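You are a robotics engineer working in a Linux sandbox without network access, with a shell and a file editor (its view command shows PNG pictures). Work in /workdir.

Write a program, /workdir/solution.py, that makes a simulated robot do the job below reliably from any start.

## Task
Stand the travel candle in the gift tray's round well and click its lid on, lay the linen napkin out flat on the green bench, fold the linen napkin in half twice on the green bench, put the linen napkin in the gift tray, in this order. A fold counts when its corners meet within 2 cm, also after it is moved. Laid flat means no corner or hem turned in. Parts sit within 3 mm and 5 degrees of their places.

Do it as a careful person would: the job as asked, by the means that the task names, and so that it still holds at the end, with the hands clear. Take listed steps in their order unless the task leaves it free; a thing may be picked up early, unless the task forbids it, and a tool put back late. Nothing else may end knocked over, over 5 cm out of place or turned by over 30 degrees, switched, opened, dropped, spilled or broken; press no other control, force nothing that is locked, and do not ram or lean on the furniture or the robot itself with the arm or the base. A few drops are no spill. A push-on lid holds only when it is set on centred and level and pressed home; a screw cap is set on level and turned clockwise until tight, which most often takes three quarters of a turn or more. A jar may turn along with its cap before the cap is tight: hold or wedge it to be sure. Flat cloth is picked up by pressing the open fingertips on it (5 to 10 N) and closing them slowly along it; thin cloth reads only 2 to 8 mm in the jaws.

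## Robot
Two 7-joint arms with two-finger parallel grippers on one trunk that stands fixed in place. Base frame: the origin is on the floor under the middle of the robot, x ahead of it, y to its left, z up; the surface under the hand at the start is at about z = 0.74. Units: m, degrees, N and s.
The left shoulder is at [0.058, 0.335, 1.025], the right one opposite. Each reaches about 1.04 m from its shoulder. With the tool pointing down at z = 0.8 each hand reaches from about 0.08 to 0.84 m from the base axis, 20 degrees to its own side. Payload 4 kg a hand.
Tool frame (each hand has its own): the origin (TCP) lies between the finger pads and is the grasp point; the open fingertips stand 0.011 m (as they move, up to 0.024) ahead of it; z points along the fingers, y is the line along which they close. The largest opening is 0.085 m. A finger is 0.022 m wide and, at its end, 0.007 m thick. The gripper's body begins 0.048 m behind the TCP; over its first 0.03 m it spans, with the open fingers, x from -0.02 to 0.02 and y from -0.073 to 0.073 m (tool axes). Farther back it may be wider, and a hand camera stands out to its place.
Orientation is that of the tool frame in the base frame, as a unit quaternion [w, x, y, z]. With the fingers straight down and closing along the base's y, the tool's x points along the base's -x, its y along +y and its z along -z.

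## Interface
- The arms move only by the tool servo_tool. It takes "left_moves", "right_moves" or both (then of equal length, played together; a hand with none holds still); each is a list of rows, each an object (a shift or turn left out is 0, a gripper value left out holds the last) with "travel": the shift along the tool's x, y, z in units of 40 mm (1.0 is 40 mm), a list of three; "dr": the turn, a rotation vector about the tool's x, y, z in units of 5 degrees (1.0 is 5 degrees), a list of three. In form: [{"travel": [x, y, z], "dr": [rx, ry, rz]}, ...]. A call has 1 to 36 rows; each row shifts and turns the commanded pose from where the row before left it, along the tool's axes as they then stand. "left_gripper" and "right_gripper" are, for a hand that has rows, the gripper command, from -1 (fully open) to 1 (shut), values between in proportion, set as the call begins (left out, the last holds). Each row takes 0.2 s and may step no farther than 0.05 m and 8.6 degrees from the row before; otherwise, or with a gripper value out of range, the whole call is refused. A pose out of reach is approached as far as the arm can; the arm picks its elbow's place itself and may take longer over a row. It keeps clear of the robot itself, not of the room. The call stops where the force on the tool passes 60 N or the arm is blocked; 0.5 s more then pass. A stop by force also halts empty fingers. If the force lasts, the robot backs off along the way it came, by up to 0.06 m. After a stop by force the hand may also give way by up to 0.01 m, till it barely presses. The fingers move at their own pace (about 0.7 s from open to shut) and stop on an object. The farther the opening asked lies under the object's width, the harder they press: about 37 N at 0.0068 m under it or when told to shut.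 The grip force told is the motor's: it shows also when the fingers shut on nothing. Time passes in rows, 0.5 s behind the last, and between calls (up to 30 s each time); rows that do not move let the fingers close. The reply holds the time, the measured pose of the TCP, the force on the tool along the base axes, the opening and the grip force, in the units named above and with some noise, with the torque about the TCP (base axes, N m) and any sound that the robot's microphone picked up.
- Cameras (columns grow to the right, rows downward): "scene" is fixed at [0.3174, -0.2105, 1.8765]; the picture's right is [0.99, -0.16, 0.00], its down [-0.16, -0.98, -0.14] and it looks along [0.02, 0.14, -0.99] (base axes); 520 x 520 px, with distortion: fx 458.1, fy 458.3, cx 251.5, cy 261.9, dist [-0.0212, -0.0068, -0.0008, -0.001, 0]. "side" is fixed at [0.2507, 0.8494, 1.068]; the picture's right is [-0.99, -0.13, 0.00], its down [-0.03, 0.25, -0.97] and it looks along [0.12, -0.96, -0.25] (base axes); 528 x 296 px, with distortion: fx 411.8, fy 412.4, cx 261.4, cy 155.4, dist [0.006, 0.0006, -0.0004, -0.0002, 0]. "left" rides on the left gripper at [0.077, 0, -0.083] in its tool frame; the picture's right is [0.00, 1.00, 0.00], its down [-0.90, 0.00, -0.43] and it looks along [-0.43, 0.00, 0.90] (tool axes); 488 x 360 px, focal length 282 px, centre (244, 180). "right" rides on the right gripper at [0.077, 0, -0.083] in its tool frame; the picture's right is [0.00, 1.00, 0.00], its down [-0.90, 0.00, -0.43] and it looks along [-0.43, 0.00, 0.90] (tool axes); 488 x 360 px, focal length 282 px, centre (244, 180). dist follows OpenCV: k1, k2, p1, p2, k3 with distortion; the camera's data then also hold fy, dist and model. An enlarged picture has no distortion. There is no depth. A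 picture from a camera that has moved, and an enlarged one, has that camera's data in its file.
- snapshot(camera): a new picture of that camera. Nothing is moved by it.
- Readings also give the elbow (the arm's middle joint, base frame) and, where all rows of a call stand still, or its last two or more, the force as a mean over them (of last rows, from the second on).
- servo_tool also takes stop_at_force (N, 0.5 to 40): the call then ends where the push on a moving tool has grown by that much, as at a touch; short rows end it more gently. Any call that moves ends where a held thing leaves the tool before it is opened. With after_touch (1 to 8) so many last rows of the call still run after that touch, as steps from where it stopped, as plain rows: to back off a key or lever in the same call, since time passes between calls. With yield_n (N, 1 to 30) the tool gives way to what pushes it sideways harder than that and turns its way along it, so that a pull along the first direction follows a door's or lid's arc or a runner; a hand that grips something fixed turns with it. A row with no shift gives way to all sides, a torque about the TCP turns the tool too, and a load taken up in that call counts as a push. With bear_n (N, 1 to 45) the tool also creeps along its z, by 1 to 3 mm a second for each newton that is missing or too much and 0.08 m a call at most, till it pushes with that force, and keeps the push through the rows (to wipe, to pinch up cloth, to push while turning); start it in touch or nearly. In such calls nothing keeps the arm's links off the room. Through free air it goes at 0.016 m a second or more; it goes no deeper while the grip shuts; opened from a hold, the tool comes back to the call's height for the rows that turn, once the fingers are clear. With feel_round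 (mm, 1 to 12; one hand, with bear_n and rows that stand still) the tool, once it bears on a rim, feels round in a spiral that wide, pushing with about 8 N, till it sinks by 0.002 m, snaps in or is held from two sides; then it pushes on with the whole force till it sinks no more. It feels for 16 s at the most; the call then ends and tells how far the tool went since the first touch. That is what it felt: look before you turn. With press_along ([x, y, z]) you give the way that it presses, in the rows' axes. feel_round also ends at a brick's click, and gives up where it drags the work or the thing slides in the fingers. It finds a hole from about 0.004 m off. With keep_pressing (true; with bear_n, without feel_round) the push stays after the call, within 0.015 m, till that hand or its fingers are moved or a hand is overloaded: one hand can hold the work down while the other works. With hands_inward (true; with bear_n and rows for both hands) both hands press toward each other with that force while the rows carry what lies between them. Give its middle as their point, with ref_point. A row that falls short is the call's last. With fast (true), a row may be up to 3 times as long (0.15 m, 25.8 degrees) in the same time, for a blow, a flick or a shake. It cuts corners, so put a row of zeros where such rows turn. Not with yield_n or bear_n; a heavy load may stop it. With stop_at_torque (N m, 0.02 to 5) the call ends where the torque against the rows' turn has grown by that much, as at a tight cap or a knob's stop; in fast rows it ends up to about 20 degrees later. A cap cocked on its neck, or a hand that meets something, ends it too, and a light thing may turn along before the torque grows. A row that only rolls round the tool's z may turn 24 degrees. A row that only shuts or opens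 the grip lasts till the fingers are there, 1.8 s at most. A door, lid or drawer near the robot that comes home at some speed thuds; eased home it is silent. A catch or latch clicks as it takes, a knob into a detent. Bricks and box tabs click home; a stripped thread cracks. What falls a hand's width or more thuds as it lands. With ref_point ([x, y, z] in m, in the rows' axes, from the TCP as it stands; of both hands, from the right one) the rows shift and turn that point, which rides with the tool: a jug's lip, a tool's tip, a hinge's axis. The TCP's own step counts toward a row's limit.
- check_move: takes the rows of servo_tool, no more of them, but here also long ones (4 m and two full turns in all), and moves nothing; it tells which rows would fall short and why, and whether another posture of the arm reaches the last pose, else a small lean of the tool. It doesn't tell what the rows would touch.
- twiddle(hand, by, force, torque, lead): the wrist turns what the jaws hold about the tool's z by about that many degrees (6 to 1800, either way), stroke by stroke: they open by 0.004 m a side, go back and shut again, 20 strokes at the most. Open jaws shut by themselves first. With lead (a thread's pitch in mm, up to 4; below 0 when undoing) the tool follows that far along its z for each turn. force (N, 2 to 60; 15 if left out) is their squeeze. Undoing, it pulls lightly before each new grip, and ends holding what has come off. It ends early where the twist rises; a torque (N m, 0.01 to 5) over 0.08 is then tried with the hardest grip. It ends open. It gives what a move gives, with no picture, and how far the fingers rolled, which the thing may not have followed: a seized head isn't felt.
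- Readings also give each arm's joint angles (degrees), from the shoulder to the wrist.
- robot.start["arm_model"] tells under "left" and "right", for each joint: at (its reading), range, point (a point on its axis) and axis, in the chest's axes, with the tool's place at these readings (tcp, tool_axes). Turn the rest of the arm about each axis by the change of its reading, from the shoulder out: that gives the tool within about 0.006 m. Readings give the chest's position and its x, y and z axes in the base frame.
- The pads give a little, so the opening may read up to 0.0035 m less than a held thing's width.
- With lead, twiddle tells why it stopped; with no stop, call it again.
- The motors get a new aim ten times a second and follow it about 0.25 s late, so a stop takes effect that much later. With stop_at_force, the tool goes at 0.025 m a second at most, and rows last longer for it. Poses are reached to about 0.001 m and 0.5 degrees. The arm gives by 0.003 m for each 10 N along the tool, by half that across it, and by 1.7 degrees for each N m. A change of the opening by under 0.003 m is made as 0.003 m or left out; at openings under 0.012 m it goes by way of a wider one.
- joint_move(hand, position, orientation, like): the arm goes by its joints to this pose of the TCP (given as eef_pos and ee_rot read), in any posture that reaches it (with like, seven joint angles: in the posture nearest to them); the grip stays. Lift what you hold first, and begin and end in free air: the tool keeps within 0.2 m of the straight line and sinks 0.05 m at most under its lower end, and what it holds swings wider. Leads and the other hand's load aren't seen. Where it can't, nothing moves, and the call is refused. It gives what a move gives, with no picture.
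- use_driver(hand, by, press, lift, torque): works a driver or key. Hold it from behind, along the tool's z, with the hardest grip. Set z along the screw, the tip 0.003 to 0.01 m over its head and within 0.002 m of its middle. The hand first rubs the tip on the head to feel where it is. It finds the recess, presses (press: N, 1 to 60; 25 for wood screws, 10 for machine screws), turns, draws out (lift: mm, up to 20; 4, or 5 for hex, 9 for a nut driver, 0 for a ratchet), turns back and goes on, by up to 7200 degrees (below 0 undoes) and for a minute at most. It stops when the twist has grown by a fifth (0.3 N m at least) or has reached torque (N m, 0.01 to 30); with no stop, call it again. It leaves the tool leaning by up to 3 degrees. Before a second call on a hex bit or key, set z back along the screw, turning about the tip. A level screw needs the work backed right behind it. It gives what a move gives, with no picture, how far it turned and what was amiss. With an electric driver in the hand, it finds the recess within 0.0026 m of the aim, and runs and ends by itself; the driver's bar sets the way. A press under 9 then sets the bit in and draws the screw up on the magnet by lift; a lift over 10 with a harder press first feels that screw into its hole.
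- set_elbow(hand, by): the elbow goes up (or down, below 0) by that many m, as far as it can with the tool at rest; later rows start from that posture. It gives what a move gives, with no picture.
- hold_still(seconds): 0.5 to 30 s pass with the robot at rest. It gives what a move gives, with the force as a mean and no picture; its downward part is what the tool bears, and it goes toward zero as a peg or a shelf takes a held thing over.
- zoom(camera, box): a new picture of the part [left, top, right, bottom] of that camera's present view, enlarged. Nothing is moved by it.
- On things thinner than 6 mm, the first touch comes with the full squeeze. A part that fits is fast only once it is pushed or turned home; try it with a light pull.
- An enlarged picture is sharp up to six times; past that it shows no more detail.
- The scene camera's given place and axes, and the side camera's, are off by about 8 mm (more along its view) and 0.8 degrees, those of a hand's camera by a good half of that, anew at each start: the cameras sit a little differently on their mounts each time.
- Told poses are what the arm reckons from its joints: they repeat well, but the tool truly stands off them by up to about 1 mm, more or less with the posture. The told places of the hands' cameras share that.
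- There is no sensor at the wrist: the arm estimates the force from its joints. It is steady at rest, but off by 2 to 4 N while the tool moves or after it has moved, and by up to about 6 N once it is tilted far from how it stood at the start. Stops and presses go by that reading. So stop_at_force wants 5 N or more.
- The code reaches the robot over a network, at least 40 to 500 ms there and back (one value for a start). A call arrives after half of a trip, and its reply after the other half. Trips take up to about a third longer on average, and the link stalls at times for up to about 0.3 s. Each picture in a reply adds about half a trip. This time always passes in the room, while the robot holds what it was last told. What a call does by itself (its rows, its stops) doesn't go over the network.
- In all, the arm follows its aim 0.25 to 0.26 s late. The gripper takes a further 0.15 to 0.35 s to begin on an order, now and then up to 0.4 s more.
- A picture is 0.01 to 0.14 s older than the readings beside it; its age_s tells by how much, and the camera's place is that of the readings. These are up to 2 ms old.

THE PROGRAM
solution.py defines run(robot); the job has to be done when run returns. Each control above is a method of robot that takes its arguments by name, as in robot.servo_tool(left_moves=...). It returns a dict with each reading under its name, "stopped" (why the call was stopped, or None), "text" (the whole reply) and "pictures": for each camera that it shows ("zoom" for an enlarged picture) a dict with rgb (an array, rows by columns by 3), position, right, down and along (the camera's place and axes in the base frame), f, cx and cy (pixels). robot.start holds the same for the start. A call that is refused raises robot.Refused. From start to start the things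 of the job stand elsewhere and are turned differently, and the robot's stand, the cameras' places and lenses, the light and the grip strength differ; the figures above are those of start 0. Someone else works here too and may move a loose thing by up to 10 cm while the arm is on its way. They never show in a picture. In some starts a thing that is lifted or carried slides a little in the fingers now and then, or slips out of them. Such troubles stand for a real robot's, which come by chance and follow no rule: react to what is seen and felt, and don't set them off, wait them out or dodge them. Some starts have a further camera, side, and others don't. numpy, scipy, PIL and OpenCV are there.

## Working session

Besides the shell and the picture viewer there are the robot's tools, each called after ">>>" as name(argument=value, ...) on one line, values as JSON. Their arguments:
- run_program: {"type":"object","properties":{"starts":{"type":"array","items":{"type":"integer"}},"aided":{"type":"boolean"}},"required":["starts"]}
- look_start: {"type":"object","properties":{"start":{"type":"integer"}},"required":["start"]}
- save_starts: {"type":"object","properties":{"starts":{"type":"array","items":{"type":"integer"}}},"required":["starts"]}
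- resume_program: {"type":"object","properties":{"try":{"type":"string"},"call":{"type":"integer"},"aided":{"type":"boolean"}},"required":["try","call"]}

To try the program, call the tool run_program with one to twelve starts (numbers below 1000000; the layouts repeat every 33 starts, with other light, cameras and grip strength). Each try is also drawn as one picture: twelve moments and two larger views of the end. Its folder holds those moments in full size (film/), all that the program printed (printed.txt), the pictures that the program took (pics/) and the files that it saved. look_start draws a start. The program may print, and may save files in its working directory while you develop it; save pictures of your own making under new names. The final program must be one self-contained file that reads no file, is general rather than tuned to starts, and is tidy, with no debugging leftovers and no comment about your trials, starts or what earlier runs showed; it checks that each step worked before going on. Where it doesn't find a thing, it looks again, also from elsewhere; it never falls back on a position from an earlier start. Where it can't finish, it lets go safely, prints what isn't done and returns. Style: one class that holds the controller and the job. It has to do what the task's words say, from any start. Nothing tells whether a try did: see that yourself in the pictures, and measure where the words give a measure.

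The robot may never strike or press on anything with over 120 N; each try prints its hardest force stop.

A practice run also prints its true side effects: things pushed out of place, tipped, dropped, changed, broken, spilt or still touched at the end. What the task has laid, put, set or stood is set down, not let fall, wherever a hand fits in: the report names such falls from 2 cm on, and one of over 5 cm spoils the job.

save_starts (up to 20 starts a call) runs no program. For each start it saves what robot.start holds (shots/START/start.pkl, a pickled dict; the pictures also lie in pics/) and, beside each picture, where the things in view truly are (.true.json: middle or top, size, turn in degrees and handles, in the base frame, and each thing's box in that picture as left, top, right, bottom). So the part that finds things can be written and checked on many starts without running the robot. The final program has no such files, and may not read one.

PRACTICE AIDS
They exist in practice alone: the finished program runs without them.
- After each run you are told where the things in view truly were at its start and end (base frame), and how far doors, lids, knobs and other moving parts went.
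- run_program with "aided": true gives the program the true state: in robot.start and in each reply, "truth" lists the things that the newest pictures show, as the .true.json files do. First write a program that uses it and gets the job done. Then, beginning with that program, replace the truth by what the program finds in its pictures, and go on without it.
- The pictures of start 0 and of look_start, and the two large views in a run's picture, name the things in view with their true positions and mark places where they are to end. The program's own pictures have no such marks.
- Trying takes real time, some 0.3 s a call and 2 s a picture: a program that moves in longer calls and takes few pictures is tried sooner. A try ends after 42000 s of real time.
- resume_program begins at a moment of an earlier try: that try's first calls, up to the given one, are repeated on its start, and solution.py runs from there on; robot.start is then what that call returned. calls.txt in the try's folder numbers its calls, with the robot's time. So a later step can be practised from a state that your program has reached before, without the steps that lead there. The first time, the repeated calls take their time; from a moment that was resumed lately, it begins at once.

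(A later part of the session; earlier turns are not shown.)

View /workdir/v/m.png

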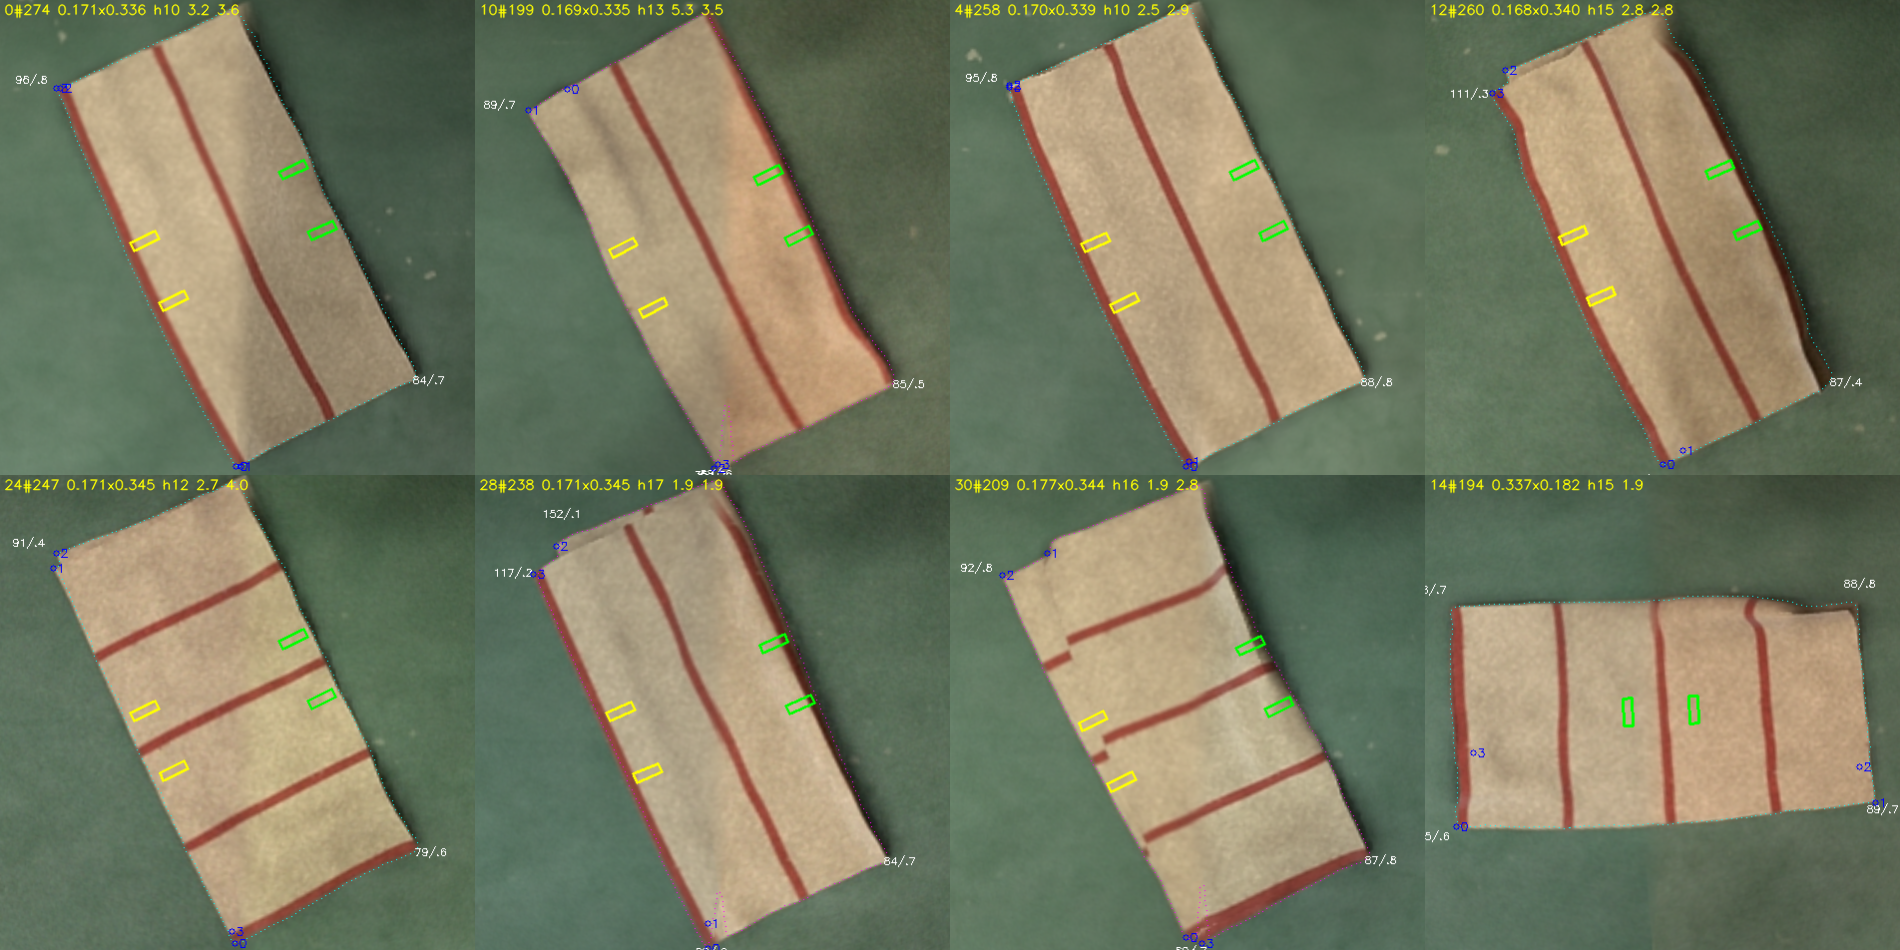

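```bash
cd /workdir; ls; cat build.sh; wc -l src/*; cat src/a_head.py
```

```text
build.sh
cal005.pkl
ch.py
cl.sh
cv.py
fake.py
heaps.py
lg.sh
lib.py
mont.py
mv.py
old
pics
pl.py
pn.py
rl.py
runs
shots
sm.sh
solution.py
src
st.py
start0
state.py
t1.py
t2.py
v
#!/bin/bash
# build.sh [extra...] : development build
cd /workdir; cat src/a_head.py src/b_see.py $(ls src/c_cloth.py 2>/dev/null) src/d_job.py $(ls src/e_job.py 2>/dev/null) ${1:-src/x_run.py} src/dev.py > solution.py; python -c "import ast;ast.parse(open('solution.py').read())"
  153 src/a_head.py
  220 src/b_see.py
  116 src/c_cloth.py
  303 src/d_job.py
   70 src/dev.py
  228 src/e_job.py
  127 src/x_cloth1.py
  143 src/x_cloth2.py
  113 src/x_cloth3.py
   90 src/x_cloth4.py
   32 src/x_e1.py
   28 src/x_exp.py
   11 src/x_run.py
    3 src/x_state.py
 1637 total
"""Packs the gift tray: candle into its well, lid clicked on, napkin spread, folded twice and laid in.

Everything is found with the two hand cameras. A pose is the 6-vector (x, y, z, yaw, lean x, lean y):
at yaw 0 the fingers point down and close along the base's y, with the camera on the robot's side.
"""
import contextlib
import itertools
import math

import cv2
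import numpy as np
from scipy.ndimage import gaussian_filter1d, minimum_filter1d
from scipy.optimize import least_squares
from scipy.spatial import cKDTree
from scipy.spatial.transform import Rotation

HANDS = ('left', 'right')
SIDE = {'left': 1, 'right': -1}
SHOULDER = {'left': np.array([0.058, 0.335, 1.025]), 'right': np.array([0.058, -0.335, 1.025])}
UPPER_ARM, FOREARM, WRIST_TO_TCP = 0.421, 0.314, 0.309
WRIST_NEAREST, WRIST_FARTHEST = 0.25, 0.71
FINGERS_DOWN = np.diag([-1.0, 1.0, -1.0])
WIDEST, PINCH = 0.085, 0.046
# Balls that cover fingers, knuckles, camera and wrist: x, y, z in the tool's axes, and the radius.
HAND_BALLS = np.array([[0, 0.025, 0, 0.02], [0, -0.025, 0, 0.02], [0, 0.047, -0.06, 0.025], [0, -0.047, -0.06, 0.025],
                       [0.08, 0.035, -0.1, 0.028], [0.08, -0.035, -0.1, 0.028], [0, 0, -0.11, 0.045],
                       [0, 0, -0.17, 0.047], [0, 0, -0.24, 0.05], [0, 0, -WRIST_TO_TCP, 0.062]])

BENCH = 0.74
FREE_AIR = 0.89
CELL = 0.002
NAPKIN_SIDE = (0.28, 0.35)
TRAY_SIZE = np.array([0.294, 0.222])
TRAY_TOP, TRAY_FLOOR = 0.764, 0.745
WELL_OFFSET, COMPARTMENT_OFFSET = 0.111, -0.033
# Round things. radius, far_drop, contrast: the edge that the camera follows; bias: how much too far away
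# shading makes it look. width, height: the size. tips: how high over its foot the fingertips take it.
# seat: what it goes on or into. floor, rim, over: the height of its foot when it is seated, when it is
# caught on the seat's rim, and when it is carried over the seat.
ROUND = {
    'candle': {'radius': 0.023, 'far_drop': 0.005, 'contrast': 0.4, 'bias': 0.0008, 'width': 0.049, 'height': 0.040,
               'tips': 0.0225, 'seat': 'well', 'floor': 0.748, 'rim': TRAY_TOP, 'over': 0.78},
    'lid': {'radius': 0.0257, 'far_drop': 0.0, 'contrast': 0.4, 'bias': -0.0004, 'width': 0.054, 'height': 0.012,
            'tips': 0.0015, 'seat': 'candle', 'floor': 0.778, 'rim': 0.788, 'over': 0.805},
    'well': {'radius': 0.026, 'far_drop': 0.0, 'contrast': 0.25, 'bias': -0.001},
}


# ---------------------------------------------------------------------------------- geometry

def length(v):
    return float(np.linalg.norm(v))


def unit(v):
    return np.asarray(v, float) / max(length(v), 1e-9)


def heading(v):
    return math.degrees(math.atan2(v[1], v[0]))


def wrap(angle):
    return (angle + 180) % 360 - 180


def toward(angle):
    return np.array([math.cos(math.radians(angle)), math.sin(math.radians(angle))])


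def turned(v, angle):
    return length(v) * toward(heading(v) + angle)


def pose(xy, z, yaw, lean=(0.0, 0.0)):
    return np.array([xy[0], xy[1], z, yaw, lean[0], lean[1]], float)


def shifted(p, xy=(0.0, 0.0), z=0.0):
    return p + pose(xy, z, 0)


def axes(p):
    """The tool's axes at a pose, as columns."""
    lean = Rotation.from_rotvec([p[5], -p[4], 0.0], degrees=True)
    return (lean * Rotation.from_euler('z', p[3], degrees=True)).as_matrix() @ FINGERS_DOWN


def reaching(hand, xy, z, yaw, way=None, lean=(0.0, 0.0)):
    """The pose at this place, leaning (outward, or along the way) no more than the arm needs to get there."""
    out = np.append(xy[:2], z) - SHOULDER[hand]
    steps = np.array(sorted(range(-20, 71), key=abs))[:, None]
    leans = lean + steps * (unit(out[:2]) if way is None else math.copysign(1, way @ out[:2]) * way)
    tilt = np.radians(np.linalg.norm(leans, axis=1, keepdims=True))
    fingers = np.hstack([np.radians(leans) * np.sinc(tilt / np.pi), -np.cos(tilt)])
    wrist = np.linalg.norm(out - WRIST_TO_TCP * fingers, axis=1)
    fits = (wrist > WRIST_NEAREST) & (wrist < WRIST_FARTHEST)
    return pose(xy, z, yaw, leans[fits.argmax() if fits.any() else -1])


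def lifted(hand, p):
    return p if p[2] >= FREE_AIR else reaching(hand, p, FREE_AIR, p[3])


def elbow_up(hand, p):
    """Joint angles near those of the posture with the elbow up and a little out."""
    azimuth = SIDE[hand] * heading(p[:2] - SHOULDER[hand][:2])
    return [-azimuth - 20, 35, -30, 85, 20, 65, wrap(azimuth - SIDE[hand] * p[3] + 180)]


def arm_balls(hand, p):
    """Balls that cover the hand and the forearm at a pose, with the elbow up."""
    centres = p[:3] + HAND_BALLS[:, :3] @ axes(p).T
    arm = centres[-1] - SHOULDER[hand]
    along = (length(arm) ** 2 + UPPER_ARM ** 2 - FOREARM ** 2) / (2 * length(arm))
    up = unit([0, 0, 1] - unit(arm)[2] * unit(arm)) * math.sqrt(max(UPPER_ARM ** 2 - along ** 2, 0))
    forearm = np.linspace(SHOULDER[hand] + along * unit(arm) + up, centres[-1], 4, endpoint=False)
    return np.column_stack([np.vstack([centres, forearm]), np.append(HAND_BALLS[:, 3], [0.06] * 4)])


def gap(balls, others):
    return (np.linalg.norm(balls[:, None, :3] - others[:, :3], axis=2) - balls[:, 3:] - others[:, 3]).min()


def tip_ahead(width):
    """How far the fingertips stand ahead of the TCP at an opening."""
    return float(np.interp(width, [0.0, 0.03, 0.05, 0.06, WIDEST], [0.0245, 0.0235, 0.0205, 0.0185, 0.011]))


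def touching(hand, xy, yaw, height=0.0, lean=(0.0, 0.0)):
    """The pose that puts the shut fingertips at this height over a point of the bench."""
    p = reaching(hand, xy, BENCH + height + tip_ahead(0), yaw, lean=lean)
    tips = axes(p)[:, 2] * tip_ahead(0)
    return pose(xy - tips[:2], BENCH + height - tips[2] + 0.011 * abs(axes(p)[2, 0]), yaw, p[4:])


def pinching(hand, xy, yaw, opening, lean=(0.0, 0.0)):
    """The pose from which both open fingertips, level with each other, come down round a point of the bench."""
    p = reaching(hand, xy, BENCH + tip_ahead(opening), yaw, toward(yaw), lean)
    tool = axes(p)
    tips = tool[:, 2] * (tip_ahead(opening) + 0.006) - 0.011 * np.clip(tool[2, 0] / 0.08, -1, 1) * tool[:, 0]
    return pose(xy - tips[:2], BENCH - tips[2], yaw, p[4:])


def grid(low, high, cell, z):
    x, y = np.meshgrid(np.arange(low[0], high[0], cell), np.arange(low[1], high[1], cell), indexing='ij')
    return np.stack([x, y, np.full_like(x, z)], -1)


def grid_around(middle, span, cell, z):
    return grid(np.asarray(middle[:2]) - span, np.asarray(middle[:2]) + span + cell / 2, cell, z)
```

```bash
cd /workdir; cat src/c_cloth.py
```

```text
# ---------------------------------------------------------------------- finding the napkin

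def cross(a, b):
    return a[..., 0] * b[..., 1] - a[..., 1] * b[..., 0]


def trace(mask, points):
    """A mask's outline, counterclockwise, with a point every millimetre."""
    cells = max(cv2.findContours(mask.astype(np.uint8), cv2.RETR_EXTERNAL, cv2.CHAIN_APPROX_NONE)[0], key=len)[:, 0]
    line = gaussian_filter1d(points[cells[:, 1], cells[:, 0], :2], 1.2, axis=0, mode='wrap')
    line = line if cross(line, np.roll(line, -1, 0)).sum() > 0 else line[::-1]
    line = np.vstack([line, line[0]])
    run = np.append(0, np.cumsum(np.linalg.norm(np.diff(line, axis=0), axis=1)))
    return np.column_stack([np.interp(np.arange(0, run[-1], 0.001), run, c) for c in line.T])


def find_napkin(views, points, free):
    """The napkin on the free points: its outline, where that is red, and whether all of it shows; or None."""
    bare, covered = bench_map(views, points)
    cell, covered = points[1, 0, 0] - points[0, 0, 0], covered & free
    linen = np.any([sample(v, v['clear'] & (v['warm'] > 0.2) & (np.abs(v['blue'] - 0.02) < 0.08), points) > 0.5
                    for v in views], 0)
    red = np.any([sample(v, v['clear'] & (v['warm'] > 0.55), points) > 0.5 for v in views], 0)
    parts = [b for b in blobs(shrink(covered, 4)) if (b & linen).sum() > max(0.4 * b.sum(), 0.004 / cell ** 2)
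             and (b & red).sum() > 0.004 * b.sum()]
    if not parts:
        return None
    mask = grow(parts[0], 9) & covered
    outline = trace(mask, points)
    return {'outline': outline, 'red': cKDTree(points[red & mask][:, :2]).query(outline)[0] < 0.006,
            'whole': bare[grow(mask, 3) & ~mask].mean() > 0.97}


def inner_angles(outline, reach):
    back, ahead = np.roll(outline, reach, 0) - outline, np.roll(outline, -reach, 0) - outline
    return np.degrees(np.arctan2(cross(ahead, back), (ahead * back).sum(1))) % 360


def vertex(outline, k, reach=30):
    """The outline at its point k: the place, the way inward, and how much it looks like a corner of the napkin."""
    sides = [np.take(outline, k + way * np.arange(6, reach + 6), 0, mode='wrap') for way in (1, -1)]
    middles, ways = [s.mean(0) for s in sides], [unit(s[-10:].mean(0) - s[:10].mean(0)) for s in sides]
    tip = middles[0] + ways[0] * cross(middles[1] - middles[0], ways[1]) / max(cross(*ways), 0.2)
    bent = max(np.abs(cross(s - m, w)).max() for s, m, w in zip(sides, middles, ways))
    blunt = np.linalg.norm(outline - tip, axis=1).min()
    angle = heading([ways[0] @ ways[1], cross(*ways)]) % 360
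    return {'index': k, 'at': tip if blunt < 0.006 else outline[k], 'inward': toward(heading(ways[0]) + angle / 2),
            'angle': angle,
            'square': 1 / (1 + ((angle - 90) / (15 if angle > 90 else 30)) ** 2 + ((blunt + 2 * bent) / 0.007) ** 2)}


def vertices(outline):
    angles = inner_angles(outline, 30)
    return [vertex(outline, k) for k in np.flatnonzero((angles < 150) & (angles == minimum_filter1d(angles, 30, mode='wrap')))]


def ranked_pairs(napkin, trailing):
    """Pairs of points that likely lie on one hem, at best at its corners: (score, first, next), the best first.

    trailing tells for each point of the outline how far it lies behind the edge that was last held: what hung
    lowest is a true corner or hem, while the held edge may be a mere fold.
    """
    outline = napkin['outline']
    jutting, notches = vertices(outline), np.clip(inner_angles(outline, 20) - 190, 0, None)
    plain = [dict(vertex(outline, k), square=0.0) for k in range(0, len(outline), 25)]
    pairs = []
    for a, b in itertools.chain(itertools.permutations(jutting, 2), itertools.product(jutting, plain),
                                itertools.product(plain, jutting)):
        between = (a['index'] + np.arange((b['index'] - a['index']) % len(outline))) % len(outline)
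        span, way, run = length(b['at'] - a['at']), unit(b['at'] - a['at']), len(between) / 1000
        if span < 0.17 or run > 0.45:
            continue
        straight = 1 / (1 + (np.abs(cross(outline[between] - a['at'], way)).max() / 0.02) ** 2)
        fitting = 1 / (1 + ((span - np.clip(span, 0.3, 0.34)) / 0.015) ** 2)
        limit = min(0.21 + 0.2 * straight, NAPKIN_SIDE[1])
        behind = np.clip(trailing[[a['index'], b['index']]], 0, 0.25)
        score = (1.4 * max(a['square'], b['square']) + 0.7 * min(a['square'], b['square']) + straight * (0.3 + fitting)
                 + 3 * min(run, limit) - 6 * max(run - limit, 0) - notches[between].sum() / 2500
                 + 0.8 * napkin['red'][between].mean() + 5 * behind.max() + 2 * behind.min())
        pairs.append((score, a, b))
    return sorted(pairs, key=lambda pair: -pair[0])


def inside(outline, points):
    """How far each point lies inside the outline."""
    distance, k = cKDTree(outline).query(points)
    along = np.roll(outline, -3, 0) - np.roll(outline, 3, 0)
    return distance * np.sign(cross(along[k], points - outline[k]))


def pinch_spot(outline, point, closing, opening):
    """The place nearest to a point at which both fingertips stand on the cloth, and how far off that is."""
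    spots = grid_around(point, 0.06, CELL, 0)[..., :2].reshape(-1, 2)
    margin = np.minimum(*(inside(outline, spots + s * (opening / 2 + 0.0035) * closing) for s in (1, -1)))
    off = np.linalg.norm(spots - point, axis=1) + 5 * np.clip(0.007 - margin, 0, None)
    return spots[off.argmin()], off.min()


def frame(outline):
    """The corners of the smallest rectangle round the outline, counterclockwise from the near left one."""
    box = cv2.boxPoints(cv2.minAreaRect((outline * 1000).astype(np.float32))).astype(float) / 1000
    return np.array(sorted(box, key=lambda c: (heading(c - box.mean(0)) - 90) % 360))


def sides(box):
    """The rectangle's short and long side."""
    return np.sort(np.linalg.norm(box[:2] - box[1:3], axis=1))


def hollow(outline):
    """How far the outline stays behind the rectangle round it, at the worst place."""
    box = frame(outline)
    rim = np.linspace(box, np.roll(box, -1, 0), 40).reshape(-1, 1, 2)
    return np.linalg.norm(rim - outline, axis=2).min(1).max()
```

```bash
cd /workdir; cat src/d_job.py
```

```text
# ---------------------------------------------------------------------- controller and job

class GiftPacker:
    """Moves the two arms and does the job step by step; a step that can't be done raises RuntimeError."""

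    def __init__(self, robot):
        self.robot, self.now = robot, robot.start
        self.mat = dict.fromkeys(HANDS)
        self.mount = dict.fromkeys(HANDS, np.zeros(6))
        self.front = self.well = self.tray = self.tray_axis = self.napkin = self.laid = None
        self.clicked = False

    # ------------------------------------------------------------------------------ moving

    def at(self, hand):
        """The hand's measured pose."""
        position, (w, x, y, z) = self.now[hand + '_eef_pos'], self.now[hand + '_ee_rot']
        tool = Rotation.from_quat([x, y, z, w]).as_matrix()
        lean = unit(tool[:2, 2]) * math.degrees(math.atan2(length(tool[:2, 2]), -tool[2, 2]))
        yaw = -heading((axes(pose(position, 0, 0, lean)).T @ tool)[:2, 0])
        wound = heading(position - SHOULDER[hand]) + SIDE[hand] * (180 - self.now[hand + '_joint angles'][6])
        return pose(position, position[2], wound + wrap(yaw - wound), lean)

    def width(self, hand):
        return self.now[hand + '_width']

    def is_at(self, hand, p):
        miss = self.at(hand) - p
        return length(miss[:3]) < 0.004 and abs(wrap(miss[3])) + length(miss[4:]) < 4

    def move(self, paths, step=0.048, turn=8.3, width=None, rows=1, **options):
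        """Takes the hands together through their waypoints, and tells what stopped them, if anything."""
        ways = [np.vstack([self.at(hand), path]) for hand, path in paths.items()]
        ways = np.array([np.pad(w, ((0, max(map(len, ways)) - len(w)), (0, 0)), 'edge') for w in ways])
        legs = np.diff(ways, axis=1)
        need = np.maximum(np.linalg.norm(legs[..., :3], axis=2) / step,
                          (np.abs(legs[..., 3]) + np.linalg.norm(legs[..., 4:], axis=2)) / turn).max(0)
        knots = np.append(0, np.cumsum(need + 1e-6))
        count, moves = max(rows, math.ceil(knots[-1] - 1e-3)), {}
        for hand, way in zip(paths, ways):
            way = np.column_stack([np.interp(np.linspace(0, knots[-1], count + 1), knots, c) for c in way.T])
            moves[hand] = [{'travel': (axes(a).T @ (b - a)[:3] / 0.04).tolist(),
                            'dr': (Rotation.from_matrix(axes(a).T @ axes(b)).as_rotvec(degrees=True) / 5).tolist()}
                           for a, b in zip(way, way[1:])]
            if width is not None:
                options[hand + '_gripper'] = float(np.clip(1 - 2 * width / WIDEST, -1, 1))
        for k in range(0, count, 36):
            self.now = self.robot.servo_tool(**{h + '_moves': m[k:k + 36] for h, m in moves.items()}, **options)
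            self.clicked |= 'snap' in self.now['text'] or 'click' in self.now['text']
            if self.now['stopped']:
                return self.now['stopped']
        return None

    def hold(self, hands, rows=1, **options):
        return self.move({hand: self.at(hand) for hand in hands}, rows=rows, **options)

    def try_go(self, targets, width=None):
        """Takes empty hands to their poses, a long way through free air; tells whether they got there."""
        far = [h for h, p in targets.items() if length((p - self.at(h))[:2]) > 0.07 or abs((p - self.at(h))[3]) > 30]
        low = [h for h in far if self.at(h)[2] < FREE_AIR - 0.01]
        if low:
            self.move({hand: lifted(hand, self.at(hand)) for hand in low})
        for hand in far:
            p = lifted(hand, targets[hand])
            x, y, z, w = Rotation.from_matrix(axes(p)).as_quat()
            with contextlib.suppress(self.robot.Refused):
                self.now = self.robot.joint_move(hand=hand, position=p[:3].tolist(), orientation=[w, x, y, z],
                                                 like=elbow_up(hand, p))
        if not all(self.is_at(h, p) and (width is None or abs(self.width(h) - width) < 0.003) for h, p in targets.items()):
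            self.move({h: [lifted(h, p) if h in far else p, p] for h, p in targets.items()}, width=width)
        return all(self.is_at(hand, p) for hand, p in targets.items())

    def go(self, targets, width=None):
        if not (self.try_go(targets, width) or self.try_go(targets, width)):
            raise RuntimeError(f'the {" or ".join(targets)} hand does not get where it should')

    # ----------------------------------------------------------------------------- looking

    def look(self, hand):
        picture = self.robot.snapshot(camera=hand)['pictures'][hand]
        view = remount(make_view(picture, hand, self.mat[hand]), self.mount[hand])
        self.mat[hand] = view['mat']
        return view

    def calibrate(self):
        """Finds the bench's front edge and how the cameras sit on the hands, from views of the mat."""
        self.go({hand: pose((0.36, SIDE[hand] * 0.22), 1.1, SIDE[hand] * 10) for hand in reversed(HANDS)}, WIDEST)
        views = [self.look(hand) for hand in HANDS]
        points = grid((0.1, -0.3), (1.0, 0.3), CELL, BENCH)
        bare = bench_map(views, points)[0].mean(1) > 0.3
        if not bare.any():
            raise RuntimeError('the green bench is not in view')
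        self.front = points[bare.argmax(), 0, 0]
        x = min(self.front + 0.2, 0.58)
        for yaw, z in ((190, 0.92), (100, 0.92), (10, 0.9), (10, 1.0)):
            self.go({hand: pose((x, SIDE[hand] * 0.23), z, SIDE[hand] * yaw) for hand in HANDS}, WIDEST)
            views += [self.look(hand) for hand in HANDS]
        self.mount = mount_errors(views)

    def survey(self, finder):
        """Looks over the bench from one place after another till finder, given a view, finds something."""
        for ahead, aside, z in ((0.05, 0.25, 1.1), (0.0, 0.4, 1.05), (0.15, 0.15, 1.05), (0.2, 0.35, 1.0)):
            self.go({h: reaching(h, (max(self.front + ahead, 0.3), SIDE[h] * min(aside, 0.3 + 0.1 * SIDE[h])), z, SIDE[h] * 15)
                     for h in HANDS}, WIDEST)
            for hand in HANDS:
                found = finder(self.look(hand))
                if found is not None:
                    return found
        return None

    def inspect(self, hand, kind, guess, yaw):
        """Looks closely at a round thing from just above, and gives the middle of its top or None."""
        target = reaching(hand, guess[:2] + 0.05 * toward(yaw), max(guess[2] + 0.07, 0.845), yaw)
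        self.go({hand: target}, 0.076)
        return spot_round(self.look(hand), kind, guess, 0.014)

    def locate_tray(self):
        """Finds the tray's well and compartment."""
        middle = self.survey(lambda view: find_tray(view)[0] if view['hand'] == 'right' else None)
        for z in (1.1, 1.12, 1.15, 1.08):
            if middle is None:
                break
            self.go({'right': reaching('right', middle + [0, 0.015], z, -90)})
            view = self.look('right')
            middle, axis = find_tray(view)
            if axis is None:
                continue
            if self.tray_axis is None:
                self.tray_axis = max(axis, -axis, key=lambda way: fit_round(
                    view, 'well', np.append(middle + WELL_OFFSET * way, TRAY_TOP), 0.012)[1])
            self.tray_axis = axis * np.sign(self.tray_axis @ axis)
            self.tray, self.well = middle, middle + WELL_OFFSET * self.tray_axis
            return
        raise RuntimeError('the gift tray is not found')

    # ---------------------------------------------------------------------- candle and lid

    def room_map(self, view):
        """Points of the bench and how far each lies from the nearest thing on it that the view shows."""
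        points = grid((self.front, -0.7), (self.front + 0.6, 0.75), 2 * CELL, BENCH + 0.01)
        return points[..., :2], depth(~shrink(bench_map([view], points)[1], 1)) * 2 * CELL

    def roomy_yaw(self, hand, top, view):
        """The yaw at which the open fingers have most room beside a part."""
        points, room = self.room_map(view)

        def cost(turn):
            fingers = [top[:2] + reach * toward(SIDE[hand] * turn + 90) for reach in (-0.06, 0.06)]
            free = min(0.02, *(room.flat[np.linalg.norm(points - f, axis=2).argmin()] for f in fingers))
            uneven = abs(axes(reaching(hand, top, BENCH + 0.025, SIDE[hand] * turn))[2, 1])
            return turn / 8000 + uneven / 2 - free

        return SIDE[hand] * min(range(20, 171, 15), key=cost)

    def relay_spot(self, view):
        """A bare place near the bench's front that both hands reach."""
        points, room = self.room_map(view)
        far = np.max([np.linalg.norm(points - SHOULDER[hand][:2], axis=2) for hand in HANDS], 0)
        inside = np.minimum(points[..., 0] - self.front, points[..., 1] - self.well[1] - TRAY_SIZE[1] / 2)
        score = np.minimum(np.minimum(room, inside), 0.09) - 0.1 * far - (far > 0.65)
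        return points.reshape(-1, 2)[score.argmax()]

    def route(self, start, end, view):
        """Points of a short way over the bench from start to end that keeps off what lies between."""
        points, room = self.room_map(view)
        room[np.linalg.norm(points - start, axis=2) < 0.05] = 1
        room[points[..., 1] < self.well[1] + TRAY_SIZE[1]] = 1

        def cost(way):
            cells = np.clip((way - points[0, 0]) / (2 * CELL), 0, np.array(room.shape) - 1).astype(int)
            crowded = np.clip(0.05 - room[tuple(cells.T)], 0, None)
            return np.linalg.norm(np.diff(way, axis=0), axis=1) @ (1 + 200 * crowded[1:])

        low, high = np.minimum(start, end), np.maximum(start, end) + 0.02
        vias = [(start + end) / 2, *grid((self.front + 0.03, low[1]), high, 0.02, 0)[..., :2].reshape(-1, 2)]
        return min((np.vstack([np.linspace(start, via, 25), np.linspace(via, end, 25)]) for via in vias), key=cost)

    def holds(self, hand, kind):
        return abs(self.width(hand) - ROUND[kind]['width']) < 0.004 and self.now[hand + '_grasp_force'] > 5

    def let_go(self, hand):
        for _ in range(2):
            if self.width(hand) < 0.07:
                self.hold([hand], width=0.076)
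        self.move({hand: lifted(hand, self.at(hand))})

    def pick(self, hand, kind, guess, yaw):
        """Grips the candle or lid by its sides, and gives the middle of its top in the tool's axes, or None."""
        shape = ROUND[kind]
        top = self.inspect(hand, kind, guess, yaw)
        if top is None:
            return None
        grip = reaching(hand, top, top[2] - shape['height'] + shape['tips'] + tip_ahead(shape['width']), yaw)
        self.move({hand: shifted(grip, z=top[2] + 0.035 - grip[2])})
        self.move({hand: grip}, 0.005, stop_at_force=12)
        between = spot_round(self.look(hand), kind, top, 0.008)
        if self.is_at(hand, grip) and between is not None and length(between - top) < 0.005:
            self.hold([hand], width=shape['width'] - 0.008)
            if self.holds(hand, kind):
                return axes(grip).T @ (top - self.at(hand)[:3]) * [1, 0, 1]
        self.let_go(hand)
        return None

    def carry(self, hand, kind, held, way, yaw):
        """Carries the held part low along the way, and higher near the well; tells whether it got there."""
        here, lift = self.at(hand), held[2] + ROUND[kind]['height']
        feet = np.interp(np.linalg.norm(way - self.well, axis=1), [0.08, 0.14], [ROUND[kind]['over'], TRAY_TOP + 0.008])
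        path = [pose(xy, foot + lift, turn, turned(here[4:], turn - here[3]))
                for xy, foot, turn in zip(way, feet, np.interp(range(len(way)), [10, 40], [here[3], yaw]))]
        self.move({hand: path}, 0.035)
        return self.holds(hand, kind) and self.is_at(hand, path[-1])

    def set_down(self, hand, kind, held, xy, floor, rim):
        """Lowers the held part onto the floor at xy; where it lands on a rim instead, feels round for the way in."""
        p, tool = self.at(hand), axes(self.at(hand))
        seen = fit_round(self.look(hand), kind, p[:3] + tool @ held, 0.012, [tool[:, 2], np.zeros(3)])[0]
        slid = (seen - p[:3]) @ tool[:, 2] - held[2]
        foot = tool @ (held + [0, 0, slid if 0.0045 < abs(slid) < 0.011 else 0]) - [0, 0, ROUND[kind]['height']]
        down = pose(xy - foot[:2], floor - foot[2], p[3], p[4:])
        misses = grid_around((0, 0), 0.006, 0.0003, 0)[..., :2]
        belief = np.exp(-(misses ** 2).sum(-1) / (2 * 0.0015 ** 2))
        for _ in range(12):
            aim = shifted(down, misses.reshape(-1, 2)[blur(belief, 3).argmax()])
            over = shifted(aim, z=rim - floor + 0.006)
            self.move({hand: [pose(self.at(hand), max(over[2], self.at(hand)[2]), p[3], p[4:]),
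                              pose(over, max(over[2], self.at(hand)[2]), p[3], p[4:]), over]}, 0.02, rows=2)
            self.move({hand: shifted(aim, z=-0.008)}, 0.002, stop_at_force=6)
            if not self.holds(hand, kind):
                return False
            if rim == floor or self.at(hand)[2] - down[2] < (rim - floor) / 2:
                return True
            belief[np.linalg.norm(misses - (self.at(hand) - down)[:2], axis=-1) < 0.0012] *= 0.1
        return False

    def transfer(self, hand, kind, top, view, to_well):
        """Takes the candle or lid from where it is to the well, or to a place where the right hand gets it."""
        shape, yaw = ROUND[kind], SIDE[hand] * 70
        held = self.pick(hand, kind, top, self.roomy_yaw(hand, top, view))
        if held is None:
            return False
        if to_well and self.carry(hand, kind, held, self.route(top[:2], self.well + 0.06 * toward(yaw), view), yaw):
            self.move({hand: shifted(self.at(hand), z=max(0.0, 0.835 - self.at(hand)[2]))})
            seat = spot_round(self.look(hand), shape['seat'], np.append(self.well, shape['rim']), 0.012)
            if seat is not None:
                self.well = seat[:2]
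                if self.set_down(hand, kind, held, self.well, shape['floor'], shape['rim']):
                    self.let_go(hand)
                    return True
        if self.holds(hand, kind):
            spot = self.relay_spot(view)
            self.carry(hand, kind, held, self.route(self.at(hand)[:2], spot, view), yaw)
            if self.holds(hand, kind):
                self.set_down(hand, kind, held, self.at(hand)[:2], BENCH, BENCH)
        self.let_go(hand)
        return False

    def bring(self, kind):
        """Finds the candle or lid and sets it in its place at the well, by way of the left hand if need be."""
        def finder(view):
            top = find_round(view, kind)
            return None if top is None else (top, view)

        for _ in range(8):
            found = self.survey(finder)
            if found is None:
                break
            top, view = found
            if length((top - SHOULDER['right'])[:2]) > 0.66:
                self.transfer('left', kind, top, view, False)
                continue
            self.go({'left': pose((0.3, 0.5), 1.05, 40)})
            if not self.transfer('right', kind, top, view, True):
                self.locate_tray()
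                continue
            top = self.inspect('right', kind, np.append(self.well, ROUND[kind]['floor'] + ROUND[kind]['height']), -70)
            note(kind, 'at', top, 'well', self.well)
            if top is not None and length(top[:2] - self.well) < 0.005:
                self.well = top[:2] if kind == 'candle' else self.well
                return
            if top is not None:
                self.transfer('right', kind, top, view, False)
        raise RuntimeError(f'the {kind} does not get to its place')

    def stand_candle(self):
        self.bring('candle')

    def close_candle(self):
        self.clicked = False
        self.bring('lid')
        seated = pose(self.well, ROUND['lid']['floor'] + ROUND['lid']['height'] + tip_ahead(0), -70)
        self.go({'right': shifted(seated, z=0.025)}, 0)
        self.hold(['right'], width=0)
        for deeper in (0.0, 0.0015, 0.003):
            self.move({'right': shifted(seated, z=-0.005)}, 0.003, stop_at_force=8)
            self.hold(['right'], 8, bear_n=45)
            if deeper and not self.clicked:
                self.move({'right': shifted(self.at('right'), z=-deeper)}, rows=3)
            home = self.clicked or deeper == 0.003 and self.at('right')[2] < seated[2]
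            self.move({'right': shifted(seated, z=0.03)})
            if home:
                return
        raise RuntimeError('the lid does not click on')
```

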